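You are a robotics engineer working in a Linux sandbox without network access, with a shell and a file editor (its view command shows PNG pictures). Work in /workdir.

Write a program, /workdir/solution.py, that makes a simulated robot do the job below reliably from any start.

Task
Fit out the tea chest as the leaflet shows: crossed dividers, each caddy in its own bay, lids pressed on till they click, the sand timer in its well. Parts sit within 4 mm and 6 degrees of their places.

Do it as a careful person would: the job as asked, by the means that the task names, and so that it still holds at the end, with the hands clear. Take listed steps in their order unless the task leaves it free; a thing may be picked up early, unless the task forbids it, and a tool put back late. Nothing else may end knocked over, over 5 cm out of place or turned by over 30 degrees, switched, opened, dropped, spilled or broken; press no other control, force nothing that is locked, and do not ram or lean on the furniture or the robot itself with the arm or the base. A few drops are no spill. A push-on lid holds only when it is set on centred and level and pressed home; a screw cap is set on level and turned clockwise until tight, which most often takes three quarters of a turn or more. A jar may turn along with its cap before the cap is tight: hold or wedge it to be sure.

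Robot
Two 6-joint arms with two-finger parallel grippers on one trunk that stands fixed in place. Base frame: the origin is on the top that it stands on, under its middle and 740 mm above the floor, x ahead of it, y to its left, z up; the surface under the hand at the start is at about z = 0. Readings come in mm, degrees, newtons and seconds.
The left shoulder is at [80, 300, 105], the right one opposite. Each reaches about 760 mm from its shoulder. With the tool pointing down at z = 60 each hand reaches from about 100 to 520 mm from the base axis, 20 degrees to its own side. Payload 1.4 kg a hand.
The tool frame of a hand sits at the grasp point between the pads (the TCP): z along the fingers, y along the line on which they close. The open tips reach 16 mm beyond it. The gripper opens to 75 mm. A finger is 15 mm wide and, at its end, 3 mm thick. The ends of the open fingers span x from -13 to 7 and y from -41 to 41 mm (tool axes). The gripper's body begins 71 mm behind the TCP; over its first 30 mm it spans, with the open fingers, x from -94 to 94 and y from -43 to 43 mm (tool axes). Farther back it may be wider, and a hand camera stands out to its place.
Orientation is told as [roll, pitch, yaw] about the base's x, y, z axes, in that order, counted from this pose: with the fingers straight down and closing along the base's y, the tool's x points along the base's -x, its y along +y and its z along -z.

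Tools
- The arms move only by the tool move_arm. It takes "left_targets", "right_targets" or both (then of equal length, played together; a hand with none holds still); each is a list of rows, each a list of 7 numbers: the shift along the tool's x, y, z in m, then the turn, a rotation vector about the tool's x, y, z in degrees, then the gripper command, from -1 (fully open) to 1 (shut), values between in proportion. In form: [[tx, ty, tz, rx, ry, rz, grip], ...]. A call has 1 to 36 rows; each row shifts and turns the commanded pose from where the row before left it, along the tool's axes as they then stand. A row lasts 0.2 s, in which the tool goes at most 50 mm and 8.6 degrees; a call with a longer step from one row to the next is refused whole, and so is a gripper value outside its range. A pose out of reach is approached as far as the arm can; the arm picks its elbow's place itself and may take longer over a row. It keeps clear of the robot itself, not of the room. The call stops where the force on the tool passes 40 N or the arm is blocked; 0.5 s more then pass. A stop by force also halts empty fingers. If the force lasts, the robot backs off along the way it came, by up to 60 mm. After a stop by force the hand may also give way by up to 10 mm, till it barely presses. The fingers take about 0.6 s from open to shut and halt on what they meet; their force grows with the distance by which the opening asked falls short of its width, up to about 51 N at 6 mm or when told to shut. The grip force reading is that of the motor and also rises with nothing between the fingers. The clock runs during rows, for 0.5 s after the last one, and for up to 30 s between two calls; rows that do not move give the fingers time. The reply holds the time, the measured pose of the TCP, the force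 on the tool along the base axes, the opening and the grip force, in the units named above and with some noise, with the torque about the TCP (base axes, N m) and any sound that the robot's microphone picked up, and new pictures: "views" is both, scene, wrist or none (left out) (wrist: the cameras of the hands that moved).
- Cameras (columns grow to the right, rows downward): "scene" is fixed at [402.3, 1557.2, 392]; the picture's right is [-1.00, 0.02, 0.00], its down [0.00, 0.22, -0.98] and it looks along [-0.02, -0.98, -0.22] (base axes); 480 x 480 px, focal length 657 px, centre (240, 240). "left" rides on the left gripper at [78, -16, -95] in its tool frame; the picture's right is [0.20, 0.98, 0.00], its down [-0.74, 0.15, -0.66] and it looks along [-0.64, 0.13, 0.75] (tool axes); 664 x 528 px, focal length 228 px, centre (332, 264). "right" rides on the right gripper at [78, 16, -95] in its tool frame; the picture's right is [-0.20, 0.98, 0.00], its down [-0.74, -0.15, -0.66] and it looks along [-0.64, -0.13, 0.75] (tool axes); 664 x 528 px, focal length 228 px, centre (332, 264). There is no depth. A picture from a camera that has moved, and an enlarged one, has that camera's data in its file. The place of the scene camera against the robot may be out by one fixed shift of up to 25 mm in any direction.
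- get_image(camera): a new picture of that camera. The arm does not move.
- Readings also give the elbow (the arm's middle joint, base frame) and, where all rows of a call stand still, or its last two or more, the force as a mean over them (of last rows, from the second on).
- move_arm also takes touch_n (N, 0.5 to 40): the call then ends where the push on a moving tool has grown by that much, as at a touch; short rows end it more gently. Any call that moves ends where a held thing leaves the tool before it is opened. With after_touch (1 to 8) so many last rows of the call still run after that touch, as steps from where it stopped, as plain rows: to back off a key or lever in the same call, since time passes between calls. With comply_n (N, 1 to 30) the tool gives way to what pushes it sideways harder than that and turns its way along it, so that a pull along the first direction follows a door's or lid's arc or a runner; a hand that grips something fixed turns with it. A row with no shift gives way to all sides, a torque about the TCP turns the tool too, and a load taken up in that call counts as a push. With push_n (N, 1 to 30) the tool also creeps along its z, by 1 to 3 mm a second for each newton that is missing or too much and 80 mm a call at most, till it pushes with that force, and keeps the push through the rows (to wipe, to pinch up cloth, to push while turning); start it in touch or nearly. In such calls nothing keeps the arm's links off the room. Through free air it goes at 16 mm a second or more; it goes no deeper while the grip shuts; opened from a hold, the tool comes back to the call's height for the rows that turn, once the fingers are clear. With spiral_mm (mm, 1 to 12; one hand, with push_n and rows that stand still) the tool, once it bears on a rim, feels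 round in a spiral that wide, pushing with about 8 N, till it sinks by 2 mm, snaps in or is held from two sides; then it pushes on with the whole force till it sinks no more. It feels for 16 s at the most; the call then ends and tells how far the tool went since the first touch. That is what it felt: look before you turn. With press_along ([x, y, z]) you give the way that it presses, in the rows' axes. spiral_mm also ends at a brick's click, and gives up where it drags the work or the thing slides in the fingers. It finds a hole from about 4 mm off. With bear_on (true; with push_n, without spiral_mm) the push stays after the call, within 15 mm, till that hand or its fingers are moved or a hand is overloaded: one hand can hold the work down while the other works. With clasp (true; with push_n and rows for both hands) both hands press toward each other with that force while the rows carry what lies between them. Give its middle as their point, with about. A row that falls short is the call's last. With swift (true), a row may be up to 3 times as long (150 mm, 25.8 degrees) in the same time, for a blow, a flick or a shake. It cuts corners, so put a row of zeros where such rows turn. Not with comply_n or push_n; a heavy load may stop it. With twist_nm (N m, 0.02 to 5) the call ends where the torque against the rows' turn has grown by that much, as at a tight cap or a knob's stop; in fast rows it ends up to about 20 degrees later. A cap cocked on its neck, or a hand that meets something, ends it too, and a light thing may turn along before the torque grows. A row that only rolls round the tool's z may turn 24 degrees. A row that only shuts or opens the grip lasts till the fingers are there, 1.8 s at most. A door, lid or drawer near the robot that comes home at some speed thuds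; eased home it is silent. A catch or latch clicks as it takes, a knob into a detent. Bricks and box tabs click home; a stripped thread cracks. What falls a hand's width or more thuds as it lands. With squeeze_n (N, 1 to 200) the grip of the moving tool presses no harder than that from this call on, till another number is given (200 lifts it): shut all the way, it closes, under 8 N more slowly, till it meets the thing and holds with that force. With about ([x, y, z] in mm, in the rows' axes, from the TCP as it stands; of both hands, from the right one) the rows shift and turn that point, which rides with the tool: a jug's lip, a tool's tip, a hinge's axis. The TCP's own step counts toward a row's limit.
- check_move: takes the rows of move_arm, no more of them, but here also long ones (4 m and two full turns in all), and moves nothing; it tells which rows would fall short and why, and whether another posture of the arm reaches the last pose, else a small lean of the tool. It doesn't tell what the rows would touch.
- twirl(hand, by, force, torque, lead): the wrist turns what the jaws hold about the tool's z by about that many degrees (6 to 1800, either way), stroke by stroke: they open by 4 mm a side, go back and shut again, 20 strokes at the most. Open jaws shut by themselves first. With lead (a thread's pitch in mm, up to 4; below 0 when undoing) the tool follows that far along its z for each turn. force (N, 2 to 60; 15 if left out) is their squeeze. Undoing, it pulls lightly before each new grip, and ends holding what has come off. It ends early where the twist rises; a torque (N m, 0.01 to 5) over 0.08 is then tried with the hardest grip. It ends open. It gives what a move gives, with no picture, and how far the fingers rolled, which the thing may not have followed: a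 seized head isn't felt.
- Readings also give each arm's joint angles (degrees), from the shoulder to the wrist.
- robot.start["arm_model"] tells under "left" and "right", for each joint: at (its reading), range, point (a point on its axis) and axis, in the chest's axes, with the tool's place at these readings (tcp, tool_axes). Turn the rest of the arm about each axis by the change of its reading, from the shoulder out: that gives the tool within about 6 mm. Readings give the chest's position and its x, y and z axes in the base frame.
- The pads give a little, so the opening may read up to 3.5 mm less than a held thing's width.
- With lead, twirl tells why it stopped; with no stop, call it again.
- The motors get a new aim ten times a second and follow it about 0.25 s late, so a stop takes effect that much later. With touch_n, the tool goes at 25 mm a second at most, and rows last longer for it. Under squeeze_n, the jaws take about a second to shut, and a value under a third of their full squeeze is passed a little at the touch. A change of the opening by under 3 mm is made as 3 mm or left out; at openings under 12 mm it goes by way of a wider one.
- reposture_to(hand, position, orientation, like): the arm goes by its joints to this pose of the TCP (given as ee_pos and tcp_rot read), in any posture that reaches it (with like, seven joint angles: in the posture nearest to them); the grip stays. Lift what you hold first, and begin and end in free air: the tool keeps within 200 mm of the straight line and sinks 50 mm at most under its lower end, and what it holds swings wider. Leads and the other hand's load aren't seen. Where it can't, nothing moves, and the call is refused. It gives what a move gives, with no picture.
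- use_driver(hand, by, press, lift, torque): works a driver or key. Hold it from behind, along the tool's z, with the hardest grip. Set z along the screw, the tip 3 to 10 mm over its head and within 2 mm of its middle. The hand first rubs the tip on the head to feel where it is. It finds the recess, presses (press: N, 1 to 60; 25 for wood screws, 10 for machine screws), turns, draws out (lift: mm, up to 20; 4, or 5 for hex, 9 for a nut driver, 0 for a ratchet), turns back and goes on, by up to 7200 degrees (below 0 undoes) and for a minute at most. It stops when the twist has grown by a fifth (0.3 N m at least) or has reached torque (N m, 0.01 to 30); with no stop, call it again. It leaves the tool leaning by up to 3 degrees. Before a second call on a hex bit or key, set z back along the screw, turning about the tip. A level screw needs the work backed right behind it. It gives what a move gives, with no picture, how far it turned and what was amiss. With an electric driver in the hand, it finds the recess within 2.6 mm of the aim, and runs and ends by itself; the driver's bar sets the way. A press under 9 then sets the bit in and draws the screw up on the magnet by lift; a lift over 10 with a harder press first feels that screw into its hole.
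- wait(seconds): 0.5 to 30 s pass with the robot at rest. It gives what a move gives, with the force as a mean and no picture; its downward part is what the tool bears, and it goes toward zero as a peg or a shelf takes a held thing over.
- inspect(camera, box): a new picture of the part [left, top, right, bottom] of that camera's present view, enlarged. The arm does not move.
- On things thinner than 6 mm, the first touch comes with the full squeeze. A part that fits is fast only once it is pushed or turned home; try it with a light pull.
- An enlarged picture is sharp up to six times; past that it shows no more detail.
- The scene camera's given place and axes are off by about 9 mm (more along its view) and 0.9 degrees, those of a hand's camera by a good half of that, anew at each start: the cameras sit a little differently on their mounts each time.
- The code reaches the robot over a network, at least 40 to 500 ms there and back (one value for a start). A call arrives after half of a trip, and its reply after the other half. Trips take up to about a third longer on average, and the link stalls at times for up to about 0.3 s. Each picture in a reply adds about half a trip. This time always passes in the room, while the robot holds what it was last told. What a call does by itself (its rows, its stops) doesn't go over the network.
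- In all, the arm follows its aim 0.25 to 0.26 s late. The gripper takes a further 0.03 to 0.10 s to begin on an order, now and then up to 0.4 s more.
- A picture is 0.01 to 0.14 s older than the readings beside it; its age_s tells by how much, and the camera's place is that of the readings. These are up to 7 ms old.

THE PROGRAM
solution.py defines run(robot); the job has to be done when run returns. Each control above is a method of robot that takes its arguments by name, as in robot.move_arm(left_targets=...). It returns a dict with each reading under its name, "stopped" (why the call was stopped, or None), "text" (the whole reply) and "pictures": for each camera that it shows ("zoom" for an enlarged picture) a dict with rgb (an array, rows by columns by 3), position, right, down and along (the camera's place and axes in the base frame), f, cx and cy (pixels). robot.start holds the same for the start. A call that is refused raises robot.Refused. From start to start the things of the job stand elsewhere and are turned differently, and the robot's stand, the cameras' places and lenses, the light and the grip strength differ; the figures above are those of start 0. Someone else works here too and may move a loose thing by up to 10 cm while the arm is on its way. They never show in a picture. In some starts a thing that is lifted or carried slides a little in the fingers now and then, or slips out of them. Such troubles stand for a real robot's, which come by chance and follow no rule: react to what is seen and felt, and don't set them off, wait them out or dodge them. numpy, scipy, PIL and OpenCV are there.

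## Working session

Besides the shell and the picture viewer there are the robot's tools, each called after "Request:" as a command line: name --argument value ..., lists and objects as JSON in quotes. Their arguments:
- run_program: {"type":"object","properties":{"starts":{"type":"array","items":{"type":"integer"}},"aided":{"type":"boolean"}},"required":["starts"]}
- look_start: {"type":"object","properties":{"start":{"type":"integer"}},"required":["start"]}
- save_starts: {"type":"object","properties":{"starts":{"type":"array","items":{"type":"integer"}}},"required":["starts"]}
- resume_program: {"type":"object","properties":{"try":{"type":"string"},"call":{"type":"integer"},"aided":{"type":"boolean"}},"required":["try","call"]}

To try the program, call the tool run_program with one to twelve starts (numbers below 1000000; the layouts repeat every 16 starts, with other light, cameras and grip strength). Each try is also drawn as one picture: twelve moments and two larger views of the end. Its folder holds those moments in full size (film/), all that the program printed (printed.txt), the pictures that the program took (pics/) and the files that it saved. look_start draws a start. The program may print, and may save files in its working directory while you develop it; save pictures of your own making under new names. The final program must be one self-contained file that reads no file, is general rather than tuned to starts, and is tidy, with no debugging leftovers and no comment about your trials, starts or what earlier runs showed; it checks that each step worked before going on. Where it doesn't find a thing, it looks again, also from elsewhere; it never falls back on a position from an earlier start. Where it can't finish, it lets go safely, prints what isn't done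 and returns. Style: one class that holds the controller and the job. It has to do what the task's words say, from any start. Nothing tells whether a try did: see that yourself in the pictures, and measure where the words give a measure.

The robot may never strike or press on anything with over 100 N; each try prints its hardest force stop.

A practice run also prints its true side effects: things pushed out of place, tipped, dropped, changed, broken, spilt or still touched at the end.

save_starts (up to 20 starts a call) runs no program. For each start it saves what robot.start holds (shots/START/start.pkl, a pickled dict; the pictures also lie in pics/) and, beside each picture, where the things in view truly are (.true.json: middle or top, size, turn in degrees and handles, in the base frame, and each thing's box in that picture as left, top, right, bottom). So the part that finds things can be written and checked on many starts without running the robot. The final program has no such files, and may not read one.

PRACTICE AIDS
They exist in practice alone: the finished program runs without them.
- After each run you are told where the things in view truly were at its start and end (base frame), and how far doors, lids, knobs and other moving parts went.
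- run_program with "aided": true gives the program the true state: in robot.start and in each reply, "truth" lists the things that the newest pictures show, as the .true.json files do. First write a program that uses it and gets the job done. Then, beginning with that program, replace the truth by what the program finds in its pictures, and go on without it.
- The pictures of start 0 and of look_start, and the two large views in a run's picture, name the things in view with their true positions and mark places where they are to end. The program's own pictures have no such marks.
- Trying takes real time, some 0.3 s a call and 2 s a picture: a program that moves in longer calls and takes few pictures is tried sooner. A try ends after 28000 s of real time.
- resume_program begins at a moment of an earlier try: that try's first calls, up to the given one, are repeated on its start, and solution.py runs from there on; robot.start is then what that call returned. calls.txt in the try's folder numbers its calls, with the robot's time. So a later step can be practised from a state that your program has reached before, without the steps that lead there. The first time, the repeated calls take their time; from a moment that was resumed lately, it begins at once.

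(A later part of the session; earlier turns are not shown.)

```bash
cd /workdir && cat src/c_vision.py
```

```text
# ---------------------------------------------------------------------------- pictures

TABLE_RGB = np.array([88.0, 104.5, 123.0])
ANY = (-999, 999)
PAINTS = {  # ranges of hue, saturation and value once the table has been scaled to TABLE_RGB
    "table": ((203, 221), (0.2, 0.37), ANY),
    "mahogany": ((-12, 20), (0.17, 2), ANY),
    "walnut": ((2, 27), (0.1, 0.5), ANY),
    "wood": ((27, 56), (0.13, 0.62), ANY),
    "red": ((-28, 5), (0.3, 2), ANY),
    "green": ((105, 185), (0.2, 2), ANY),
    "blue": ((205, 240), (0.41, 2), ANY),
    "yellow": ((35, 64), (0.3, 2), ANY),
    "paper": (ANY, (-1, 0.16), (70, 999)),
    "ink": ((-40, 65), (0.14, 2), ANY),
    "black": (ANY, (-1, 0.24), (-99, 70)),
    "glass": (ANY, (2, 3), ANY),
}


def table_gains(picture):
    """The gains that bring the blue table, which fills most of the picture's top, to TABLE_RGB."""
    pixels = cv2.blur(picture["rgb"], (5, 5))[:200:4, 100:-100:4].reshape(-1, 3) + 1.0
    blueness = pixels[:, 2] / pixels[:, 0]
    table = np.abs(blueness / np.percentile(blueness, 80) - 1) < 0.05
    return TABLE_RGB / np.median(pixels[table], axis=0)


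def make_view(picture, gains):
    rgb = (picture["rgb"] * gains).astype(np.float32)
    hsv = cv2.cvtColor(cv2.GaussianBlur(rgb, (0, 0), 0.8), cv2.COLOR_RGB2HSV)
    hsv[..., 0] = (hsv[..., 0] + 60) % 360 - 60
    return SimpleNamespace(rgb=rgb.astype(np.float16), hsv=hsv.astype(np.float16), masks={}, focal=picture["f"],
                           centre=np.array([picture["cx"], picture["cy"]]) - 0.5, size=np.array(rgb.shape[1::-1]))


def mask(view, colour):
    """How much each pixel has that colour, from 0 to 255."""
    if colour not in view.masks:
        share = np.ones(view.rgb.shape[:2], np.float32)
        for channel, ((low, high), soft) in enumerate(zip(PAINTS[colour], (6, 0.08, 20))):
            value = view.hsv[..., channel].astype(np.float32)
            share *= np.clip(np.minimum(value - low, high - value) / soft + 0.5, 0, 1)
        view.masks[colour] = (255 * share).astype(np.uint8)
    return view.masks[colour]


def pixels_of(view, points):
    local = (points - view.camera[:3, 3]) @ view.camera[:3, :3]
    return view.focal * local[..., :2] / np.maximum(local[..., 2:], 1.0) + view.centre


def rays_of(view, pixels):
    return np.c_[(pixels - view.centre) / view.focal, np.ones(len(pixels))] @ view.camera[:3, :3].T


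def read(image, pixels):
    """The image's values at pixels (rows x columns x 2)."""
    return cv2.remap(image.astype(np.float32), np.clip(pixels, -9, 9999).astype(np.float32), None,
                     cv2.INTER_LINEAR, borderMode=cv2.BORDER_REPLICATE)


def painted(view, colour, pixels):
    """How much these pixels have that colour, from 0 to 1."""
    return read(mask(view, colour), pixels) / 255


def in_frame(view, pixels):
    return ((pixels > 3) & (pixels < view.size - 4)).all(-1)


def in_sight(view, points, screens):
    """Which points lie in the picture and not behind one of the screens (shapes with poses)."""
    clear = in_frame(view, pixels_of(view, points))
    eye = view.camera[:3, 3]
    rays = points - eye
    for shape, pose in screens:
        middle = moved(pose, [shape.middle])[0] - eye
        along = np.clip(rays @ middle / (rays ** 2).sum(1), 0, 1)
        near = clear & (norm(rays * along[:, None] - middle, axis=1) < shape.radius + 2)
        if near.any():
            entries = cast(shape, moved(inv(pose), [eye])[0], rays[near] @ pose[:3, :3], grown=1.2)
            clear[near] = entries.min(0) > 1
    return clear


def facing_edges(view, shape, pose):
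    """The edge pieces that the shape itself does not hide.

    inward points into the shape where a piece is on its outline and is zero elsewhere.
    """
    eye = moved(inv(pose), [view.camera[:3, 3]])[0]
    edges = [shape.edges]
    for (radius, foot, top), side in product(shape.drums, (-1, 1)):
        if norm(eye[:2]) > radius:
            angle = np.arctan2(eye[Y], eye[X]) + side * np.arccos(radius / norm(eye[:2]))
            x, y = radius * np.cos(angle), radius * np.sin(angle)
            edges.append(line((x, y, foot), (x, y, top), pitch=3))
    edges = np.vstack(edges)
    edges = edges[cast(shape, eye, edges[:, :3] - eye, grown=-0.25).min(0) > 1]
    rays = edges[:, :3] - eye
    across = np.cross(rays, edges[:, 3:6])
    across /= norm(across, axis=1, keepdims=True) + 1e-9
    one, other = (cast(shape, eye, rays + 0.45 * side * across) for side in (1, -1))
    side = np.isfinite(one.min(0)) * 1.0 - np.isfinite(other.min(0))
    colours = np.array([part.colour for part in shape.solids])[np.minimum(one, other).argmin(0)]
    keep = (side != 0) | (edges[:, 6] > 0)
    edges = moved_edges(pose, edges[keep])
    return SimpleNamespace(points=edges[:, :3], runs=edges[:, 3:6], side=side[keep],
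                           inward=(across * side[:, None])[keep] @ pose[:3, :3].T,
                           colours=colours[keep])


def subset(edges, keep):
    return SimpleNamespace(**{key: value[keep] for key, value in vars(edges).items()})


def colour_scores(view, shape, pose, shifts, screens):
    """For each shift: how well the colours change at the outline. Also the part of it in sight."""
    edges = facing_edges(view, shape, pose)
    edges = subset(edges, (edges.side != 0) & (edges.colours != "glass"))
    clear = in_sight(view, edges.points, screens)
    scores = np.zeros(len(shifts))
    for colour, depth in product(set(edges.colours[clear]), (0.7, 1.6)):
        part = subset(edges, clear & (edges.colours == colour))
        inner, outer = (pixels_of(view, part.points + way * shape.band * part.inward + shifts[:, None])
                        for way in (depth, -depth))
        apart = 0.7 * (1 - painted(view, colour, outer)) + 0.3 * painted(view, "table", outer)
        scores += (painted(view, colour, inner) * apart * in_frame(view, inner)).sum(1) / 2
    return scores / max(clear.sum(), 1), clear.sum() / max(len(clear), 1)


def table_shifts(reach, pitch):
    steps = np.arange(-reach, reach + 0.1, pitch)
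    return np.stack(grid(steps, steps, [0.0]), -1)


def blobs(view, shape):
    """Points at which a patch of the shape's first colour could be that shape's first solid."""
    part = shape.solids[0]
    patches = (mask(view, part.colour) > 127).astype(np.uint8)
    patches = cv2.morphologyEx(patches, cv2.MORPH_OPEN, np.ones((3, 3), np.uint8))
    _, _, stats, middles = cv2.connectedComponentsWithStats(patches)
    rays = rays_of(view, middles[1:])
    depth = (shape.patch[Z] - view.camera[Z, 3]) / np.minimum(rays[:, Z], -1e-3)
    area = stats[1:, cv2.CC_STAT_AREA] * (depth / view.focal) ** 2 / norm(rays, axis=1)
    share = area / np.prod(np.sort(np.ptp(part.corners, axis=0))[1:])
    likely = (share > 0.1) & (share < 4) & (depth > 0) & (depth * norm(rays, axis=1) < 750)
    return (view.camera[:3, 3] + rays * depth[:, None])[likely]


def end_for_end(shape, pose):
    return pose @ shift(z=shape.height) @ turn(Y, 180)


def mark_faces(shape, pose, cameras):
    """Whether the mark of the lower end is turned so that a camera can see it."""
    _, marks, _, (low, high) = shape.mark
    rays = (inv(pose) @ cameras)[..., :3, 3] - marks[:, :3].mean(0)
    cosine = rays[..., Z] / norm(rays, axis=-1)
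    return (low < cosine) & (cosine < high)


def mark_score(view, shape, pose, screens):
    """1 where the mark of the lower end shows as in that pose, -1 where it lacks, 0 if hidden."""
    colour, marks, least, _ = shape.mark
    points = moved(pose, marks[:, :3])
    share = painted(view, colour, pixels_of(view, points)[None]).mean()
    seen = mark_faces(shape, pose, view.camera) and in_sight(view, points, screens).mean() > 0.9
    return seen * np.clip((share - least) / 0.2, -1, 1)


def right_way_up(view, shape, pose, screens):
    """Above zero if the shape's ends show as in that pose, below zero if the other way round."""
    if not shape.mark:
        return 1.0
    return mark_score(view, shape, pose, screens) - mark_score(view, shape, end_for_end(shape, pose), screens)


def along_ray(view, point):
    """A frame at the point whose x leads away from the camera."""
    ray = point - view.camera[:3, 3]
    return shift(*point) @ turn(Z, bearing(ray)) @ turn(Y, np.degrees(np.arcsin(-ray[Z] / norm(ray))))


def edge_peaks(view, edges, pixels, runs, normals, span, count=5):
    """The offsets (px) and strengths (0 to 1) of the clearest steps in colour across each piece."""
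    offsets = np.arange(-span - 3, span + 3.1, 0.5)
    taps = (pixels[:, None, None] + offsets[:, None, None] * normals[:, None, None]
            + np.linspace(-0.35, 0.35, 5)[:, None] * runs[:, None, None]).reshape(len(pixels), -1, 2)
    profile = read(view.rgb, taps).reshape(len(pixels), -1, 5, 3).mean(2)
    slope = 2 * norm(ndimage.gaussian_filter1d(profile, 2.0, axis=1, order=1), axis=2)
    strength = slope / (slope + 1.5 + 0.03 * profile.mean(2))
    for colour in set(edges.colours[edges.side != 0]):
        rows = (edges.colours == colour) & (edges.side != 0)
        share = painted(view, colour, taps[rows]).reshape(rows.sum(), -1, 5).mean(2)
        rise = 9 * ndimage.gaussian_filter1d(share, 3.0, axis=1, order=1) * edges.side[rows, None]
        strength[rows] *= 1 + 0.7 * np.clip(rise, -1, 1)
    before, here, after = slope[:, 5:-7], slope[:, 6:-6], slope[:, 7:-5]
    strength = strength[:, 6:-6] * ((here > before) & (here >= after)) / 1.7
    places = offsets[6:-6] + np.clip(
        0.25 * (before - after) / np.minimum(before - 2 * here + after, -1e-6), -0.5, 0.5)
    best = np.argsort(-strength, axis=1)[:, :count]
    return np.take_along_axis(places, best, 1), np.take_along_axis(strength, best, 1)


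def best_step(rates, places, strengths, noise, starts, span):
    """The step (in units of its spread) that lays most edge pieces onto peaks."""
    def agree(steps, width):
        misses = places - (steps @ rates.T)[..., None]
        votes = strengths * np.exp(-0.5 * (misses / width[:, None]) ** 2)
        chosen = votes.argmax(2)[..., None]
        return (np.take_along_axis(values, chosen, 2)[..., 0] for values in (misses, votes))

    steps = starts
    for wide, kept in zip(span * np.array([0.2, 0.14, 0.1, 0.06, 0.03, 0, 0, 0]),
                          (60, 40, 30, 20, 20, 10, 3, 1)):
        width = np.maximum(wide, 1.5 * noise)
        misses, votes = agree(steps, width)
        order = np.argsort(0.004 * (steps ** 2).sum(1) - votes.mean(1))[:kept]
        steps, misses, votes = steps[order], misses[order], votes[order]
        weights = votes / width ** 2
        firmness = (rates.T * weights[:, None]) @ rates
        pull = (weights * misses) @ rates - steps
        steps = steps + np.linalg.solve(firmness + np.eye(6), pull[..., None])[..., 0]
    return steps[0], firmness[0], np.clip(votes[0] / 0.3, 0, 1).mean()


def match(view, shape, pose, pivot, spread, screens):
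    """Fits the shape's edges to the picture, or gives None if too few are in sight.

    The pose may be off by about spread (three shifts, three turns) in the axes of the pivot.
    """
    spread, step, anchor = np.array(spread, float), np.zeros(6), inv(pose) @ pivot
    for scatter in (1.0, 0.25, 0.0):
        axes = pivot @ to_pose(step * spread)
        edges = facing_edges(view, shape, axes @ inv(anchor))
        runs = (pixels_of(view, edges.points + edges.runs / 2)
                - pixels_of(view, edges.points - edges.runs / 2))
        clear = in_sight(view, edges.points, screens) & (norm(runs, axis=1) > 0.3)
        if clear.sum() < 12:
            return None
        edges, runs = subset(edges, clear), runs[clear]
        pixels = pixels_of(view, edges.points)
        normals = np.c_[-runs[:, 1], runs[:, 0]] / norm(runs, axis=1, keepdims=True)
        nudged = moved(axes @ to_pose(np.diag(spread) / 100) @ inv(axes), edges.points)
        rates = 100 * ((pixels_of(view, nudged) - pixels) * normals).sum(2).T
        span = int(np.clip(3 * scatter * np.percentile(norm(rates, axis=1), 85), 4, 60))
        places, strengths = edge_peaks(view, edges, pixels, runs, normals, span)
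        noise = np.hypot(0.45, 0.12 * view.focal / norm(edges.points - view.camera[:3, 3], axis=1))
        starts = np.random.default_rng(0).normal(size=(1 + int(1200 * scatter), 6))
        starts *= scatter * np.linspace(0, 1.6, len(starts))[:, None] ** 0.5
        step, firmness, quality = best_step(rates, places + (rates @ step)[:, None], strengths,
                                            noise, step + starts, span)
    return SimpleNamespace(pose=pivot @ to_pose(step * spread) @ inv(anchor), anchor=anchor,
                           firmness=firmness / np.outer(spread, spread), quality=quality,
                           surprise=norm(step), share=clear.mean(), edges=edges)


def find_leaflet(views, chest, direction):
    """The pose beyond the chest at which the leaflet's eight drawings show best, and how well."""
    across, up, margin = grid(np.add.outer((-150, -50, 50, 150), (-20, 15)).ravel(), (60, 188), (-45, 50))
    ink, paper = (np.c_[across, 0.473 * way - 96, 0.881 * way + 2] for way in (up, up + margin))
    results = []
    for yaw in np.arange(direction - 180, direction, 4):
        poses = shift(*chest) @ turn(Z, yaw) @ shift(*grid(range(-300, 301, 12), range(180, 560, 10)))
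        scores = np.zeros(len(poses))
        for view in views:
            dark, light = (pixels_of(view, moved(poses, spots)) for spots in (ink, paper))
            scores += (painted(view, "ink", dark) * painted(view, "paper", light)
                       * in_frame(view, dark) * in_frame(view, light)).mean(1) / len(views)
        results.append((poses[scores.argmax()], scores.max()))
    return max(results, key=lambda result: result[1])


def label_votes(view, pose, screens):
    """For each degree round a caddy: from 1 where its white label shows to -1 where its paint does."""
    points = moved(pose @ turn(Z, np.arange(360)), [(25.4, 0, z) for z in (61.5, 48, 67.5, 42)])
    rays = view.camera[:3, 3] - points[:, 0]
    facing = np.cos(np.radians(bearing(rays) - heading(pose) - np.arange(360)))
    clear = in_sight(view, points.reshape(-1, 3), screens).reshape(360, -1).all(1)
    white = read(view.rgb, pixels_of(view, points)).min(2) + 5
    contrast = np.log(white[:, :2] / white[:, 2:]).min(1)
    return np.clip(contrast / 0.15 - 1.6, -1, 1) * np.clip(4 * facing - 1, 0, 1) * clear
```

```bash
cd /workdir && sed -n 1,420p src/d_fitter.py
```

```text
# ---------------------------------------------------------------------------- the job

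JOINT_RANGE = np.array([[-140, -85, 20, -86, -86, -116], [140, 115, 170, 87, 86, 116]])
JOINT_LAG = np.array([0.05, 0.25, 0.1, 0.45, 0.4, 0.35])
SWINGS = np.array([-70, 115])
LOOKOUT = np.array([0.0, -30, 100, 85, 0, 0])
# An arm's errors, by rows: the joints' offsets, their sag per metre of lever, their play;
# the tool's drift and the foot's lean; the tool's place on the wrist.
USUAL_ERRORS = np.array([[0] * 6, [0, 1, 0, 5, 5, 0], [-0.1, -0.04, -0.02, -0.02, -0.07, -0.04],
                         [0] * 6, [0] * 6])
ERROR_SPREAD = np.array([[0.15, 1, 1, 4, 2.5, 2.5], [0.01, 1.5, 2, 4, 5, 2], [0.1] * 6,
                         [20, 20, 20, 0.5, 0.5, 0.01], [2, 2, 2, 0.3, 0.3, 0.3]])
LABEL_SPAN = 119
CAMERA_DOUBT = (0.3, 0.3, 0.3, 0.08, 0.08, 0.08)


def handling(width, heights, depth, tilts, headings=24, symmetry=1, aside=0, leans=(0,), **facts):
    """How a kind of part is taken and put.

    The fingers meet it at one of the heights, aside from its axis and that deep beyond the
    tool's origin, at these tilts and from so many headings; it may be let go at these leans.
    gap is the opening on the way to it, rise how deep it goes into its seat and steepest the
    hand's greatest tilt for seating it.
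    """
    height, tilt, around = grid(heights, tilts, np.arange(headings) * 360 / headings)
    grasps = turn(Z, around) @ shift(aside, 0, height) @ turn(Y, -tilt) @ DOWN @ shift(z=-depth)
    return SimpleNamespace(width=width, grasps=grasps, height=height, tilt=tilt, around=around,
                           dislike=0.08 * abs(tilt - 15), headings=headings, leans=leans,
                           turns=turn(Z, np.arange(symmetry) * 360 / symmetry), **facts)


def righting(width, heights, leans, steepest, squeeze):
    """How a fallen part is taken: best so that the hand can stand it up, else lay it down anew."""
    kind = handling(width, heights, 8, np.arange(-172, 180, 8), leans=leans,
                    gap=width + 13, squeeze=squeeze, rise=0)
    steep = np.interp(abs(kind.tilt), (steepest - 12, steepest, steepest + 4), (0, 5, 40))
    kind.dislike = (np.maximum(steep, 40 * (kind.height < max(heights) / 2))
                    + 8 * abs(np.sin(np.radians(kind.around))) + np.maximum(abs(kind.tilt) - max(leans) - 25, 0) ** 2 / 10)
    return kind


TILTS = (-36, -24, -12, 0, 8, 15, 22, 30, 37, 44, 50, 56, 62)
HANDLING = {
    **dict.fromkeys(DIVIDERS, handling(6, [28], 8, TILTS[3:-2], headings=2, symmetry=2, aside=19,
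                                       gap=32, squeeze=50, rise=43, steepest=50)),
    **dict.fromkeys(CADDIES, handling(50, [66], 8, TILTS, gap=75, squeeze=30, rise=43, steepest=44)),
    **dict.fromkeys(LIDS, handling(16, [21.5], 10, TILTS[:-2], symmetry=24,
                                   gap=40, squeeze=40, rise=7, steepest=30)),
    TIMER: handling(28, [72], 8, TILTS, symmetry=24, gap=55, squeeze=20, rise=25, steepest=37),
}
RIGHTING = {
    **dict.fromkeys(CADDIES, righting(50, [14, 42, 62], (0, -90, 90), steepest=52, squeeze=30)),
    **dict.fromkeys(LIDS, righting(50, [8], (-50, 50, -65, 65, -135, 135), steepest=108, squeeze=30)),
    TIMER: righting(28, [6, 72], (0, -90, 90), steepest=60, squeeze=20),
}
# Poses in which the tips of the shut fingers touch a point.
TOUCHES = handling(0, [0], 16, TILTS[:-4]).grasps
# Poses in which the shut fingers lie flat on a lid's knob, with the hand on its side.
STROKES = np.array([turn(Z, around) @ shift(3, 0, 32) @ turn(Y, -tilt) @ turn(Z, roll) @ DOWN @ shift(2, 0, -8)
                    for around, tilt, roll in product((0, -15, 15, -30, 30), (58, 62, 66, 70), (-90, 90))])
SEATS = {  # in the leaflet's order: what carries each part, and where
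    **{name: ("chest", shift(z=CHEST_FLOOR) @ turn(Z, yaw)) for name, yaw in zip(DIVIDERS, (0, 90))},
    **{name: ("chest", shift(x * BAY, y * BAY, CHEST_FLOOR))
       for name, (x, y) in zip(CADDIES, ((-1, 1), (1, 1), (-1, -1), (1, -1)))},
    **{name: (caddy, shift(z=67)) for name, caddy in zip(LIDS, CADDIES)},
    TIMER: ("chest", shift(WELL_X, 0, CHEST_FLOOR)),
}


class Setback(Exception):
    """A step did not work out."""


class Defeat(Exception):
    """The job cannot be finished."""


class Missing(Setback):
    """A thing is not where it was thought to be."""

    def __init__(self, name):
        super().__init__(f"the {name} is not where it was")
        self.name = name


def make_arm(start, name):
    inward = 1 if name == "right" else -1
    mount = shift(79, 16 * inward, -95)
    mount[:3, :3] = Rotation.from_matrix([[-0.203 * inward, -0.7384, -0.6432],
                                          [0.9792, -0.153 * inward, -0.1332 * inward],
                                          [0, -0.6568, 0.754]]).as_matrix()
    arm = SimpleNamespace(name=name, inward=inward, mount=mount, errors=USUAL_ERRORS, gap=75.0,
                          foot=shift(*start["chest position"]) @ shift(60, -300 * inward),
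                          way=np.zeros(6), gains=None, views=[], sights=[])
    arm.home = arm.aim = arm.joints = read_joints(arm, start)
    return arm


def read_joints(arm, reply):
    pose = shift(*reply[f"{arm.name}_ee_pos"])
    pose[:3, :3] = Rotation.from_euler("xyz", reply[f"{arm.name}_tcp_rot"], degrees=True).as_matrix()
    return joints_for(inv(arm.foot) @ pose @ DOWN)


def joint_errors(arm, joints):
    """How far the joints are from their readings. The drift fades as the elbow straightens."""
    offsets, sag, _, base, _ = arm.errors
    bent = np.clip(joints, (-180, -180, 32, -180, -80, -180), (180, 180, 170, 180, 80, 180))
    drift = np.degrees(inv(jacobian(bent))[..., :3] @ base[:3])
    return offsets + sag * levers(joints) + drift / np.maximum(abs(drift).max(-1, keepdims=True) / 9, 1)


def foot_of(arm):
    return arm.foot @ to_pose(arm.errors[3] * (0, 0, 0, 1, 1, 1))


def tool_at(arm, joints, way=0.0):
    """Where the tool truly is at these readings, after the joints last turned that way."""
    true_joints = joints + joint_errors(arm, joints) + arm.errors[2] * way
    return foot_of(arm) @ link_poses(true_joints)[-1] @ to_pose(arm.errors[4])


def joints_at(arm, tool):
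    """The inverse of tool_at."""
    joints = true_joints = joints_for(inv(foot_of(arm)) @ tool @ inv(to_pose(arm.errors[4])))
    for gain in (1, 0.7, 0.85, 1):
        joints = joints + gain * (true_joints - joint_errors(arm, joints) - joints)
    return joints


def slack(arm, joints):
    """How much farther the arm could stretch."""
    bend = (joints + joint_errors(arm, joints))[..., 2] - ELBOW_CRANK
    return (UPPER_ARM + FOREARM) * (1 - np.cos(np.radians(bend / 2)))


def room(arm, joints):
    """How far the joints are from the ends of their ranges; below zero also where the arm is too short."""
    return np.minimum(np.minimum(joints - JOINT_RANGE[0], JOINT_RANGE[1] - joints).min(-1), slack(arm, joints) - 1)


def rows_for(arm, aims):
    """The targets that take the arm's aim through these postures."""
    poses = link_poses(np.vstack([arm.aim, *aims]))[-1]
    steps = to_step(inv(poses[:-1]) @ poses[1:]) / (1000, 1000, 1000, 1, 1, 1)
    return {f"{arm.name}_targets": [[*step, 1 - float(arm.gap) / 37.5] for step in steps.tolist()]}


def in_steps(postures, length=35.0, angle=7.0):
    """The way through the postures, in steps of the tool that are about that long at most."""
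    steps = []
    for start, end in zip(postures, postures[1:]):
        poses = link_poses(np.linspace(start, end, 11))[-1]
        size = norm(to_step(inv(poses[:-1]) @ poses[1:]).reshape(-1, 2, 3), axis=2) / (length, angle)
        steps += list(np.linspace(start, end, 2 + int(10 * size.max()))[1:])
    return np.array(steps)


def overlooked(cameras, points):
    """How well a hand camera sees points from above, from 0 to 1, if nothing is in between."""
    x, y, z = np.moveaxis(moved(inv(cameras), points), -1, 0)
    aside = norm(points[:, :2] - cameras[..., None, :2, 3], axis=-1) / cameras[..., None, Z, 3]
    return ((abs(x) < 1.1 * z) & (y > -0.95 * z) & (y < -0.2 * z)) * np.clip(2 - aside, 0.01, 1)


def convincing(found):
    return found.quality > 0.7 and found.share > 0.45


def fallen(pose):
    return lean(pose) > 25


def kind_of(name, pose):
    return (RIGHTING if fallen(pose) else HANDLING)[name]


class TeaChestFitter:
    """Does the job with the arm that is nearer to the chest."""

    def __init__(self, robot):
        self.robot, self.reply = robot, robot.start
        self.arms = [make_arm(robot.start, name) for name in ("left", "right")]
        self.shapes, self.places = dict(SHAPES, wall=WALL), {}
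        self.lost = {**dict.fromkeys((*CADDIES, "stand", TIMER, *LIDS), np.eye(4)), **IN_STAND}
        self.carriers = dict.fromkeys(DIVIDERS, "stand")
        self.hints, self.dismissed, self.outlooks, self.table = {}, [], [], None
        self.load = self.hold = self.kind = None
        self.done, self.clicked, self.setbacks = set(), set(), dict.fromkeys(SEATS, 0)
        self.random = np.random.default_rng(0)

    # ------------------------------------------------------------------------ moving

    def tool(self):
        return tool_at(self.arm, self.arm.joints, self.arm.way)

    def posture(self, tool):
        """The readings for a tool pose. Where the wrist is at its end, the hand tips about its lowest part."""
        tip = tool @ (self.hold if self.load else shift(z=12))
        for _ in range(5):
            joints = joints_at(self.arm, tool)
            excess = np.clip(joints[..., 3] - JOINT_RANGE[1, 3], 0, 10)
            pivot = shift(*tip[..., :3, 3].T) @ turn(Z, joints[..., 0])
            tool = pivot @ turn(Y, -excess / 2) @ inv(pivot) @ tool
        return joints

    def send(self, aims, **options):
        """Plays one row for each aim of the joints. Tells whether nothing stopped them."""
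        arm = self.arm
        for first in range(0, len(aims), 36):
            part = aims[first:first + 36]
            self.reply = self.robot.move_arm(**rows_for(arm, part), **options)
            if any(word in str(self.reply.get("heard")) for word in ("snap", "click")):
                self.clicked.add(self.load)
            for change in np.diff([arm.aim, *part], axis=0):
                arm.way = np.clip(arm.way + change / JOINT_LAG, -1, 1)
            arm.joints = read_joints(arm, self.reply)
            arm.aim = arm.joints + JOINT_LAG * arm.way
            if self.reply["stopped"]:
                return False
            if abs(part[-1] - arm.aim).max() > 3:
                break
            if "push_n" not in options:
                arm.aim += 0.35 * (part[-1] - arm.aim)
        return True

    def swing(self, *postures):
        """Turns the joints through the postures as far as they will go. Tells whether they arrived."""
        aims = np.clip(in_steps([self.arm.aim, *postures, postures[-1]]), *JOINT_RANGE)
        if not self.send(aims):
            if self.load:
                self.set_gap(0)
                self.check_grip()
            raise Setback("the arm was stopped on its way")
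        wanted, reached = link_poses([aims[-1], self.arm.joints])[-1]
        return norm(to_step(inv(wanted) @ reached)) < 15

    def glide(self, tool, pace=15.0, **options):
        """Moves the tool straight to the pose, with the aim ahead by what friction holds back."""
        arm, start = self.arm, self.tool()
        step = to_step(inv(start) @ tool)
        count = 1 + int(max(norm(step[:3]) / pace, norm(step[3:]) / 5))
        path = self.posture(start @ to_pose(np.linspace(0 * step, step, count + 1)))
        way, aims = arm.way, []
        for before, after in zip(path, path[1:]):
            way = np.clip(way + (after - before) / 0.15, -1, 1)
            aims.append(after + (JOINT_LAG - arm.errors[2]) * way)
        return self.send(aims + aims[-1:], **options)

    def set_gap(self, gap, **options):
        """Opens or shuts the fingers and gives the opening that they reach."""
        self.arm.gap = gap
        self.send([self.arm.aim] * 3, **options)
        return self.opening()

    def opening(self):
        return self.reply[f"{self.arm.name}_opening"]

    def push(self, force, tools):
        """Bears straight down with that force while the tool goes through the poses."""
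        arm, tool = self.arm, self.tool()
        aims = arm.aim + self.posture(np.array(tools)) - self.posture(tool)
        self.send(aims, push_n=force, press_along=(-tool[Z, :3]).tolist())

    def lift(self, height):
        self.glide(shift(z=height) @ self.tool(), pace=7)

    def clearance(self, joints, opening, spared=()):
        """The gaps that the fingers and the rest of the arm keep from all that is known."""
        arm = self.arm
        tool = tool_at(arm, joints)
        links = [foot_of(arm) @ link for link in link_poses(joints + joint_errors(arm, joints))]
        balls = [(tool, [(x, y, -85, 28) for x in (-72, -44, -16) for y in (-25, 25)]
                  + [(-44, 0, -130, 34), (-44, 0, -166, 36), (20, 0, -115, 14), (52, 0, -115, 18),
                     (87, 18 * arm.inward, -108, 19)]),
                 (links[3], [(0, 0, 0, 38), (35, 0, -65, 40), (70, 0, -65, 40)]),
                 (links[2], [(0, 0, z, 35) for z in range(0, 250, 50)])]
        middles = np.concatenate([moved(pose, np.array(rows)[:, :3]) for pose, rows in balls], -2)
        radii = np.array([row[3] for _, rows in balls for row in rows])
        points = np.concatenate([middles, moved(tool, finger_points(opening))], -2)
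        gaps = self.gaps(points, spared)
        upper_arm = norm(moved(inv(links[1]), middles[..., :6, :])[..., :2], axis=-1).min(-1) - 85
        return gaps[..., len(radii):].min(-1), np.minimum((gaps[..., :len(radii)] - radii).min(-1), upper_arm)

    def gaps(self, points, spared=(), table=True):
        gaps = [distance(self.shapes[name], pose, points)
                for name, pose in self.places.items() if name not in spared]
        return np.min(gaps + [points[..., Z]] * table, axis=0)

    def lowest(self, tool):
        """The height of the lowest point of the hand and of its load."""
        points = [finger_points(self.arm.gap), [(100, 0, -95)]]
        if self.load:
            points.append(moved(self.hold, self.shapes[self.load].corners))
        return moved(tool, np.vstack(points))[..., Z].min(-1)

    def way_up(self, joints):
        """Postures that lift the hand over all the parts, as straight as the joints allow."""
        arm, postures = self.arm, [joints]
        tool = tool_at(arm, joints)
        pivot = shift(*tool[:3, 3]) @ turn(Z, joints[0])
        spare = norm(tool[:2, 3] - arm.foot[:2, 3]) - 150
        for rise in range(15, 200, 15):
            if self.lowest(tool_at(arm, postures[-1])) > 118:
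                break
            tip, back = grid(range(0, 50, 2), np.unique(np.minimum(range(0, 100, 5), max(spare, -0.8 * rise))))
            options = joints_at(arm, pivot @ shift(-back, 0, rise) @ turn(Y, -tip) @ inv(pivot) @ tool)
            postures.append(options[np.argmin(tip + back - 100 * np.minimum(room(arm, options), 0))])
        return postures

    def route(self, joints):
        """The way up, across and down to the posture, with the arm drawn in as far as needed."""
        up, down = self.way_up(self.arm.aim), self.way_up(joints)[::-1]
        routes = []
        for fold in (0, 0.15, 0.3, 0.5, 0.75, 1):
            across = [end + fold * (LOOKOUT - end) * (0, 1, 1, 1, 1, 0) for end in (up[-1], down[0])]
            steps = in_steps([up[-1], *across, down[0]])
            gaps = np.minimum(np.minimum(*self.clearance(steps, self.arm.gap)),
                              self.lowest(tool_at(self.arm, steps)) - 90)
            routes.append((np.maximum(25 - gaps, 0).max() + 3 * fold, across))
        return [*up[1:], *min(routes, key=lambda pair: pair[0])[1], *down]

    def travel(self, joints):
        """Goes to the posture, if need be by way of the lookout."""
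        if not self.swing(*self.route(joints)):
            self.swing(*self.route(LOOKOUT))
            if not self.swing(*self.route(joints)):
                raise Setback("the arm does not get where it should")

    def stand_off(self, joints):
        """Goes to a high posture and there takes empty fingers out of the camera's way."""
        self.swing(*self.route(joints))
        if not self.load and self.arm.gap < 75:
            self.set_gap(75)

    def reaches(self, tool):
        """Whether the robot itself sees nothing against taking the hand there."""
        steps = in_steps([self.arm.aim, *self.route(self.posture(shift(z=-3) @ tool))])
        steps = steps[::-(1 + len(steps) // 36)][::-1]
        return "fall short" not in self.robot.check_move(**rows_for(self.arm, steps))["text"]

    # ------------------------------------------------------------------------ looking

    def snap(self):
        return self.robot.get_image(camera=self.arm.name)["pictures"][self.arm.name]

    def look(self, picture=None):
        arm = self.arm
        view = make_view(picture or self.snap(), arm.gains)
        view.joints, view.way = arm.joints, arm.way
        view.hand = hand_shape(self.reply[f"{arm.name}_opening"])
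        view.camera = self.tool() @ arm.mount
        return view

    def view_from(self, camera):
        """A stand-in for the picture from that pose, good for its geometry alone."""
        return SimpleNamespace(**{**vars(self.arm.views[0]), "camera": camera})

    def look_at(self, *parts, margin=15.0):
        """An enlarged view of some things (name and pose each)."""
        whole = self.view_from(self.tool() @ self.arm.mount)
        points = np.vstack([moved(pose, self.shapes[name].corners) for name, pose in parts])
        pixels = pixels_of(whole, np.vstack([points + step for step in margin * np.r_[np.eye(3), -np.eye(3)]]))
        low, high = np.clip([pixels.min(0), pixels.max(0)], 0, whole.size)
        half = whole.size * max(*(high - low) / whole.size, 0.25) / 2
        middle = np.clip((low + high) / 2, half, whole.size - half)
        box = [round(value) for value in (*middle - half, *middle + half)]
        return self.look(self.robot.inspect(camera=self.arm.name, box=box)["pictures"]["zoom"])

    def screens(self, view, name):
        """All that may hide the named thing."""
        tool = view.camera @ inv(self.arm.mount)
        poses = {**self.places, self.load: tool @ self.hold} if self.load else self.places
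        return [(view.hand, tool)] + [(self.shapes[other], pose) for other, pose in poses.items()
                                      if other not in (name, "wall")]

    def outline(self, name):
        """A thing's shape; while it is lost, that takes in what it carries."""
        shape = self.shapes[name]
        for rider in self.riders(name) if name in self.lost else ():
            shape = joined(shape, self.outline(rider), inv(self.lost[name]) @ self.lost[rider])
        return shape

    def riders(self, name):
        return [rider for rider, carrier in self.carriers.items() if carrier == name]

    def set_place(self, name, pose):
        """Notes a thing's pose; what it carries goes along."""
        known = {**self.lost, **self.places}
        self.places[name] = pose
        self.lost.pop(name, None)
        for rider in self.riders(name):
            self.set_place(rider, pose @ inv(known[name]) @ known[rider])

    def forget(self, name):
        self.lost[name] = self.places.pop(name)
        for rider in self.riders(name):
            self.forget(rider)

    def fit(self, view, name, pose, pivot, spread):
        """Matches the thing in the picture. The result's merit counts both edges and colours."""
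        shape, screens = self.outline(name), self.screens(view, name)
        found = match(view, shape, pose, pivot, spread, screens)
        if not found:
            return SimpleNamespace(view=view, pose=pose, quality=0.0, merit=0.0, share=0.0, colour=0.0)
        found.view = view
        found.colour = colour_scores(view, shape, found.pose, np.zeros((1, 3)), screens)[0][0]
        found.merit = found.quality * found.colour ** 0.5 * min(1, found.share / 0.6)
        return found

    def fit_resting(self, view, name, pose, doubt):
        """Matches a thing near that pose; what stands upright is taken to stay so."""
        shape = self.shapes[name]
        if lean(pose) > 1:
            return self.fit(view, name, pose, pose @ shift(*shape.middle), [doubt] * 3 + [1.5 * doubt] * 2 + [0.01])
        spread = (doubt, doubt, 0.6 * doubt, 0.4, 0.4, 0.01 if shape.drums else 0.4 * doubt)
        found = self.fit(view, name, pose, pose @ shift(z=shape.height), spread)
        found.pose = levelled(found.pose @ shift(z=shape.height)) @ shift(z=-shape.height)
        return found
```

```bash
cd /workdir && sed -n 421,800p src/d_fitter.py
```

```text
    def fit_guess(self, view, name, pose):
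        """Matches a thing of which the lean is only guessed. A lean has to explain the picture better."""
        if lean(pose) < 1:
            return self.fit_resting(view, name, pose, 4 if self.shapes[name].drums else 6)
        pivot = along_ray(view, moved(pose, [self.shapes[name].middle])[0])
        found = self.fit(view, name, pose, pivot, (7, 4, 4, 8, 8, 8))
        found.pose = levelled(found.pose, 7)
        found.quality -= 0.06
        return found

    def confirm(self, name, doubt, view=None):
        """Measures anew a thing that should be about where it was. Tells whether it is in sight."""
        pose = self.places[name]
        found = self.fit_resting(view or self.look_at((name, pose), margin=6 + 3 * doubt), name, pose, doubt)
        hidden = found.share < 0.3
        if found.quality < 0.75:
            wider = self.fit_resting(self.look_at((name, pose), margin=12 + 6 * doubt), name, pose, 2 * doubt + 2)
            found = wider if wider.quality > found.quality + 0.05 else found
        if found.quality > 0.6:
            self.set_place(name, found.pose)
        elif not hidden:
            raise Missing(name)
        return found.quality > 0.6

    def review(self):
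        """Makes sure that the things near the hand are still in their places."""
        view = self.look()
        for name in (*CADDIES, *LIDS, TIMER, "stand", "chest"):
            if name not in self.carriers and norm((self.places[name] - self.tool())[:2, 3]) < 220:
                found = self.fit_resting(view, name, self.places[name], 3)
                if found.share > 0.7 and found.quality < 0.55:
                    self.confirm(name, 4)

    def guesses(self, view, name, spot, depths=(0,)):
        """The likeliest poses of a thing whose patch of colour is seen towards a spot.

        Depths are relative. Once the work has begun, a part may lean, lie or rest on other things.
        """
        shape, screens = self.outline(name), self.screens(view, name)
        ray, leans = spot - view.camera[:3, 3], shape.leans if self.table else (0,)
        poses = []
        for angle in leans:
            results = []
            for yaw in range(0, 360, 20 if angle % 180 else 360 if shape.drums else 15):
                pose = turn(Z, yaw) @ leaning(shape, angle)
                way = spot - moved(pose, [shape.patch])[0]
                pose = shift(*way - ray * way[Z] / ray[Z]) @ pose
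                rises = np.outer(depths, ray)
                if len(leans) > 1:
                    rises = np.outer(range(0, 90, 17), ray / ray[Z])
                    rises = rises[self.gaps(moved(pose, shape.corners[::6]) + rises[:, None]).min(1) < 12]
                shifts = (table_shifts(0.5 * shape.radius, 1.5 * shape.band) + rises[:, None]).reshape(-1, 3)
                scores, share = colour_scores(view, shape, pose, shifts, screens)
                results.append((scores.max() * min(1, share / 0.6), shift(*shifts[scores.argmax()]) @ pose))
            results.sort(key=lambda result: -result[0])
            poses += [pose for score, pose in results[:2 if angle else 4] if score > 0.15]
        return poses

    def vacant(self, point):
        """Whether something could be there, given what is known to be elsewhere."""
        return self.gaps(point[None], DIVIDERS, table=False)[0] > 3 and norm(point - self.arm.foot[:3, 3]) < 885

    def spots(self, name, view):
        """The patches of the thing's colour in a picture that known things do not explain."""
        shape, screens = self.outline(name), self.screens(view, name)
        if self.table:
            screens = [(other, pose) for other, pose in screens
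                       if other.solids[0].colour in (shape.solids[0].colour, "paper", "black")]
        return [spot for spot in blobs(view, shape) if (self.table or self.vacant(np.append(spot[:2], 10)))
                and in_sight(view, np.array([[*spot[:2], shape.height]]), screens)[0]]

    def suspects(self, name, views):
        """Poses at which the thing seems to be in these pictures, the likeliest first."""
        shape = self.outline(name)
        spots = sorted(((view, spot) for view in views for spot in self.spots(name, view)),
                       key=lambda pair: norm(pair[0].camera[:2, 3] - pair[1][:2]))
        tried, results = [], []
        for view, spot in spots:
            if sum(norm(spot - other) < shape.radius for other in tried) < 3:
                tried.append(spot)
                results += [self.fit_guess(view, name, pose) for pose in self.guesses(view, name, spot)]
        for found in results:
            scores, shares = zip(*[colour_scores(view, shape, found.pose, table_shifts(4, 2),
                                                 self.screens(view, name)) for view in views])
            weights = np.square(shares)
            found.belief = found.quality * np.max(scores, 1) @ weights / (weights.sum() + 0.1)
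        self.report(name, results)
        return [found.pose for found in sorted(results, key=lambda found: -found.belief)
                if found.belief > 0.08 and self.vacant(moved(found.pose, [shape.middle])[0])]

    def high_postures(self, swings, count):
        """Random postures in which the hand is well above the things and clear of all."""
        low, high = np.clip(sorted(swings), *sorted(self.arm.inward * SWINGS))
        joints = self.random.uniform((low, -35, 35, 20, -25, -105), (high, 50, 130, 84, 25, 105), (count, 6))
        wrists = link_poses(joints * (0, 1, 1, 1, 1, 1))[4]
        joints = joints[(wrists[:, X, 3] > 80) & (self.lowest(tool_at(self.arm, joints)) > 125)]
        return joints[np.minimum(*self.clearance(joints, 75)) > 35]

    def viewpoint(self, name, pose):
        """A posture with a near, free and new sight of the thing and, where that matters, of its mark."""
        arm, shape = self.arm, self.shapes[name]
        joints = self.high_postures(bearing(pose[:3, 3] - arm.foot[:3, 3]) + np.array([-45, 45]), 4000)
        cameras, points = tool_at(arm, joints) @ arm.mount, moved(pose, shape.corners[::5])
        scores = overlooked(cameras, points).mean(1) / np.maximum(norm((cameras - pose)[:, :3, 3], axis=1), 200)
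        for camera in self.outlooks:
            scores *= np.clip(norm((cameras - camera)[:, :3, 3], axis=1) / 100, 0.5, 1)
        if shape.mark and self.table:
            scores *= 0.5 + sum(mark_faces(shape, end, cameras) for end in (pose, end_for_end(shape, pose)))
        best = np.argsort(-scores)[:100]
        views = [self.view_from(camera) for camera in cameras[best]]
        shares = [in_sight(view, points, self.screens(view, name)).mean() for view in views]
        index = best[self.choose(-scores[best] * (np.square(shares) + 0.01), tool_at(arm, joints[best])) or 0]
        self.outlooks.append(cameras[index])
        return joints[index]

    def examine(self, name, pose):
        """Looks closely whether the thing is about there and, if so, notes its place.

        Once things may have fallen, two sights have to agree.
        """
        shape = self.shapes[name]
        for needed in (0.5, 0.5, 0.5, 0.0):
            self.stand_off(self.viewpoint(name, pose))
            view = self.look_at((name, pose), margin=30)
            guesses = [pose, *self.guesses(view, name, moved(pose, [shape.patch])[0])]
            found = max((self.fit_guess(view, name, guess) for guess in guesses),
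                        key=lambda found: found.merit * found.quality)
            before, now = moved(np.array([pose, found.pose]), [shape.middle])[:, 0]
            self.note('examine', name, found.quality, found.colour, found.share, lean(found.pose), now.round(), norm(now - before))
            if found.quality < 0.7 or found.colour < 0.12 or found.share < 0.25 or not self.vacant(now):
                break
            pose, verdict = found.pose, 1.0
            if self.table:
                verdict = right_way_up(view, shape, pose, self.screens(view, name))
                self.note('verdict', verdict)
            if abs(verdict) >= needed and (not self.table or norm(now - before) < 10):
                self.set_place(name, levelled(end_for_end(shape, pose), 7) if verdict < 0 else pose)
                return
        self.dismissed.append((shape, pose[:2, 3]))

    def find(self, name, views):
        """Examines the places where the lost thing may be, going by hints and by the pictures."""
        if name in self.hints:
            self.examine(name, self.hints.pop(name))
        enough = len(self.dismissed) + 3
        for pose in self.suspects(name, views) if name in self.lost else ():
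            refusals = sum(shape is self.shapes[name] and norm(spot - pose[:2, 3]) < 30
                           for shape, spot in self.dismissed)
            if name in self.lost and refusals < 2 and len(self.dismissed) < enough:
                self.examine(name, pose)

    def hunt(self, views=()):
        """Looks at ever new parts of the table till all lost things are found."""
        arm = self.arm
        cells = table_shifts(780, 30) + (*arm.foot[:2, 3], 10)
        cells = cells[(cells[:, X] > -120) & (norm(cells - arm.foot[:3, 3], axis=1) < 790) & (self.gaps(cells) > 5)]
        odds = np.exp(-norm(cells - {**self.lost, **self.places}["chest"][:3, 3], axis=1) / 150)
        for name in self.lost.keys() & self.hints:
            odds += 20 * np.exp(-norm(cells[:, :2] - self.lost[name][:2, 3], axis=1) / 60)
        for count in range(36):
            if count % 12 == 0:
                self.dismissed, self.outlooks = [], []
            for name in [name for name in self.lost if name not in self.carriers]:
                self.find(name, views)
            if not self.lost:
                return
            for view in views:
                seen = in_sight(view, cells, self.screens(view, None))
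                odds *= 1 - overlooked(view.camera, cells) * np.where(seen, 0.95, 0.2)
            postures = self.high_postures(arm.inward * SWINGS, 2000)
            gains = [overlooked(camera, cells) @ odds for camera in tool_at(arm, postures) @ arm.mount]
            self.stand_off(postures[np.argmax(gains)])
            views = [self.look()]
        raise Defeat("not found: " + ", ".join(self.lost))

    # ------------------------------------------------------------------------ getting to know the table

    def look_out(self, swing):
        """Takes a picture from high up; the table shows the camera's colours, the fingers its mount."""
        arm = self.arm
        self.swing(LOOKOUT + (swing * arm.inward, 0, 0, 0, 0, 0))
        picture = self.snap()
        arm.gains = table_gains(picture) if arm.gains is None else arm.gains
        view = self.look(picture)
        fingers = match(view, view.hand, self.tool(), view.camera, (5, 5, 5, 0.4, 0.4, 0.4), [])
        view.mount = inv(fingers.pose) @ view.camera
        arm.views.append(view)
        return view

    def spot_chest(self, swings):
        """Looks out in these directions for the chest, at any distance and lean."""
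        arm = self.arm
        for view in map(self.look_out, swings):
            for spot in blobs(view, self.shapes["chest"]):
                for pose in self.guesses(view, "chest", spot, depths=(-0.15, 0, 0.15)):
                    pivot = along_ray(view, moved(pose, [self.shapes["chest"].middle])[0])
                    arm.sights.append(self.fit(view, "chest", pose, pivot, (25, 4, 4, 4, 4, 4)))
        arm.sights = sorted(filter(convincing, arm.sights),
                            key=lambda found: found.merit * found.quality * found.share)[-1:]
        arm.mount = arm.mount @ to_pose(np.median([to_step(inv(arm.mount) @ view.mount) for view in arm.views], 0))
        self.swing(LOOKOUT)

    def choose_arm(self):
        """Finds the chest and takes the arm on its side."""
        for self.arm in self.arms:
            self.swing(LOOKOUT)
        for swings in ((0, 25, 50), (-12, 12, 37), (-25, 62, 75)):
            for self.arm in self.arms:
                self.spot_chest(swings)
            sights = [found for arm in self.arms for found in arm.sights]
            if sights:
                self.arm = self.arms[int(max(sights, key=lambda found: found.merit).pose[Y, 3] < 0)]
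                if self.arm.sights:
                    return
        raise Defeat("not found: chest")

    def calibrate(self):
        """Finds the arm's errors that make all sights of the chest agree on one level pose."""
        arm = self.arm
        newest = arm.sights[-1]
        newest.seen = inv(newest.view.camera) @ newest.pose @ newest.anchor
        doubt = 100 * to_step(inv(newest.seen) @ to_pose(np.diag(CAMERA_DOUBT) / 100) @ newest.seen)
        newest.root = np.linalg.cholesky(inv(2 * inv(newest.firmness) + doubt.T @ doubt)).T
        joints, ways, seen, anchors, roots = map(np.array, zip(*[
            (found.view.joints, found.view.way, found.seen, found.anchor, found.root) for found in arm.sights]))
        chest = shift(z=-newest.pose[Z, 3]) @ levelled(newest.pose, 90)
        home = (arm.foot @ link_poses(arm.home)[-1])[:3, 3]

        def misfits(values):
            arm.errors = USUAL_ERRORS + ERROR_SPREAD * values[3:].reshape(-1, 6)
            self.places["chest"] = chest @ shift(*10 * values[:2]) @ turn(Z, values[2])
            measured = tool_at(arm, joints, ways) @ arm.mount @ seen
            steps = (roots @ to_step(inv(measured) @ self.places["chest"] @ anchors)[..., None])[..., 0]
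            steps /= (1 + (steps ** 2).sum(1, keepdims=True) / 20) ** 0.25
            self.misfit = norm(steps, axis=1)
            return np.r_[steps.ravel(), values[3:], (tool_at(arm, arm.home)[:3, 3] - home) / (1, 1, 3)]

        start = np.r_[0, 0, 0, ((arm.errors - USUAL_ERRORS) / ERROR_SPREAD).ravel()]
        misfits(least_squares(misfits, start, max_nfev=60).x)
        for view in arm.views:
            view.camera = tool_at(arm, view.joints, view.way) @ arm.mount

    def sight_chest(self, view):
        found = self.fit(view, "chest", self.places["chest"], view.camera, (5, 5, 5, 1.5, 1.5, 1.5))
        if convincing(found):
            self.arm.sights.append(found)
            self.calibrate()

    def chest_viewpoints(self, count):
        """Postures that see the chest, as unlike each other as can be."""
        arm, middle = self.arm, moved(self.places["chest"], [self.shapes["chest"].middle])[0]
        joints = self.high_postures(bearing(middle - arm.foot[:3, 3]) + np.array([-40, 40]), 6000)
        x, y, z = moved(inv(tool_at(arm, joints) @ arm.mount), [middle])[:, 0].T
        joints = joints[(abs(x) < 0.6 * z) & (abs(y / z + 0.5) < 0.2) & (z > 150) & (z < 300)]
        chosen = [arm.joints]
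        for _ in range(min(count, len(joints))):
            apart = norm((joints[:, None] - chosen) / (40, 25, 30, 25, 25, 70), axis=2)
            chosen.append(joints[apart.min(1).argmax()])
        return sorted(chosen[1:], key=lambda posture: posture[5])

    def spot_leaflet(self):
        """Notes where the leaflet stands, so that the arm keeps off it and off all behind it."""
        arm, chest = self.arm, self.places["chest"][:2, 3]
        direction = bearing(chest - arm.foot[:2, 3])
        views = sorted(arm.views, key=lambda view: abs(view.joints[0] - direction))[:3]
        pose, score = find_leaflet(views, chest, direction)
        if score < 0.15:
            views = [self.look_out(direction * arm.inward + aside) for aside in (-35, 0, 35)]
            pose, score = find_leaflet(views, chest, direction)
        self.note('leaflet', score)
        if score >= 0.15:
            self.places["leaflet"] = self.places["wall"] = pose

    def survey(self):
        """Chooses the arm, learns its errors and finds the things."""
        self.choose_arm()
        arm = self.arm
        self.shapes["robot"], self.places["robot"] = robot_shape(arm.inward), np.eye(4)
        self.calibrate()
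        for swing in (-25, 75, 100):
            self.look_out(swing)
        for view in arm.views:
            if view is not arm.sights[0].view:
                self.sight_chest(view)
        self.spot_leaflet()
        for posture in self.chest_viewpoints(8):
            self.stand_off(posture)
            arm.views.append(self.look())
            self.sight_chest(arm.views[-1])
        self.hunt(arm.views)
        self.table = ConvexHull([pose[:2, 3] for pose in (arm.foot, *self.places.values())])

    # ------------------------------------------------------------------------ planning

    def strain(self, tools, gap, spared):
        """How awkward tool poses are for the arm; over 100 where they cannot be taken."""
        joints = joints_at(self.arm, tools)
        free = room(self.arm, joints - (0, 0, 0, 9, 0, 0))
        costs = (0.01 * abs(joints[..., 5]) + 0.03 * abs(joints[..., 4]) + 0.2 * np.maximum(10 - free, 0)
                 + np.maximum(joints[..., 3] - JOINT_RANGE[1, 3] + 10, 0) ** 2 / 40
                 + np.maximum(18 - slack(self.arm, joints), 0) ** 2 / 12)
        costs[free < 0] += 1000
        if (free >= 0).any():
            fingers, body = self.clearance(joints[free >= 0], gap, spared)
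            costs[free >= 0] += (np.maximum(5 - fingers, 0) + 0.2 * np.maximum(25 - body, 0)
                                 + 100 * ((fingers < -1) | (body < 4)))
        return costs

    def pick_strain(self, name, pose):
        """The strain of taking the part from that pose, for each of its grasps."""
        kind = kind_of(name, pose)
        tools = pose @ kind.grasps
        stages = np.array([tools @ shift(z=-35), tools, shift(z=16) @ tools])
        return self.strain(stages, kind.gap, [name]).max(0) + kind.dislike

    def put_strain(self, name, tools, kind):
        return self.strain(np.array([tools, shift(z=kind.rise + 16) @ tools]), kind.width + 3, [name]).max(0)

    def seatings(self, name):
        """For each of the part's grasps: the least strain of seating it, and the tool's pose for that."""
        kind, (base, seat) = HANDLING[name], SEATS[name]
        tools = self.places[base] @ seat @ kind.grasps
        costs = self.put_strain(name, tools, kind) + 100 * (abs(kind.tilt) > kind.steepest)
        alike = np.arange(len(costs)).reshape(-1, len(kind.turns), kind.headings // len(kind.turns))
        best = np.take_along_axis(alike, costs[alike].argmin(1)[:, None], 1)
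        best = np.broadcast_to(best, alike.shape).ravel()
        return costs[best], tools[best]

    def choose(self, costs, *stops):
        """The cheapest option whose stops (a tool pose for each option) the hand reaches, or None."""
        return next((index for index in np.argsort(costs)[:30]
                     if costs[index] < 100 and all(self.reaches(tools[index]) for tools in stops)), None)

    def free_spots(self):
        """Spots on the table with room for a part, the handiest first, and their costs."""
        foot, sides = self.arm.foot[:3, 3] * (1, 1, 0), self.table.equations
        spots = table_shifts(640, 20) + foot
        spots = spots[(spots[:, :2] @ sides[:, :2].T + sides[:, 2] < 0).all(1)]
        free = self.gaps(spots + (0, 0, 10), table=False)
        costs = (0.4 * (80 - free) + 0.015 * norm(spots - self.tool()[:3, 3], axis=1)
                 + 0.03 * abs(norm(spots - foot, axis=1) - 380) + 1000 * (free < 45))
        return spots[np.argsort(costs)], np.sort(costs)

    def resting_place(self):
        """A free place on the table for the load, from which it can be taken again and seated.

        What cannot be stood up yet is laid with its top towards the arm.
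        """
        arm, name, foot = self.arm, self.load, self.arm.foot[:3, 3]
        shape, (base, seat), sides = self.shapes[name], SEATS[name], len(HANDLING[name].turns)
        goal, seating, (spots, spot_costs) = self.places[base] @ seat, self.seatings(name)[0], self.free_spots()
        for angle in self.kind.leans:
            attitude = leaning(shape, angle) @ turn(Z, 90 - bearing(self.hold[Y, :3]))
            poses = shift(*spots.T)[:, None] @ turn(Z, np.arange(0, 360, 15)) @ attitude
            usable = np.flatnonzero((room(arm, joints_at(arm, poses @ inv(self.hold))) > 5).any(1))[:60:3]
            poses = poses[usable].reshape(-1, 4, 4)
            facing = turn(Z, -bearing(poses[:, :3, 3] - foot)) @ poses
            twist = wrapped(sides * (heading(facing) - heading(goal) + bearing(goal[:3, 3] - foot))) / sides
            costs = (spot_costs[usable].repeat(24) + self.put_strain(name, poses @ inv(self.hold), self.kind)
                     + (20 * facing[:, X, Z] if angle else 0.04 * abs(twist)))
            order = np.argsort(costs)[:20]
            if not angle:
                costs[order] += [min(50, (self.pick_strain(name, pose) + seating).min()) / 2 for pose in poses[order]]
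            best = self.choose(costs[order], poses[order] @ inv(self.hold))
            if best is not None:
                self.note('rest', angle, poses[order[best]][:2, 3], costs[order[best]])
                return poses[order[best]]
        raise Setback(f"there is no room to put the {name} down")

    # ------------------------------------------------------------------------ handling

    def check_grip(self):
        if abs(self.opening() - self.kind.width - 0.5) > 4.5:
            raise Missing(self.load)

    def measure_hold(self, doubt, view=None):
        """Measures how the load sits in the fingers, where it may have slid. Tells whether it is seen."""
        self.check_grip()
        tool, name = self.tool(), self.load
```

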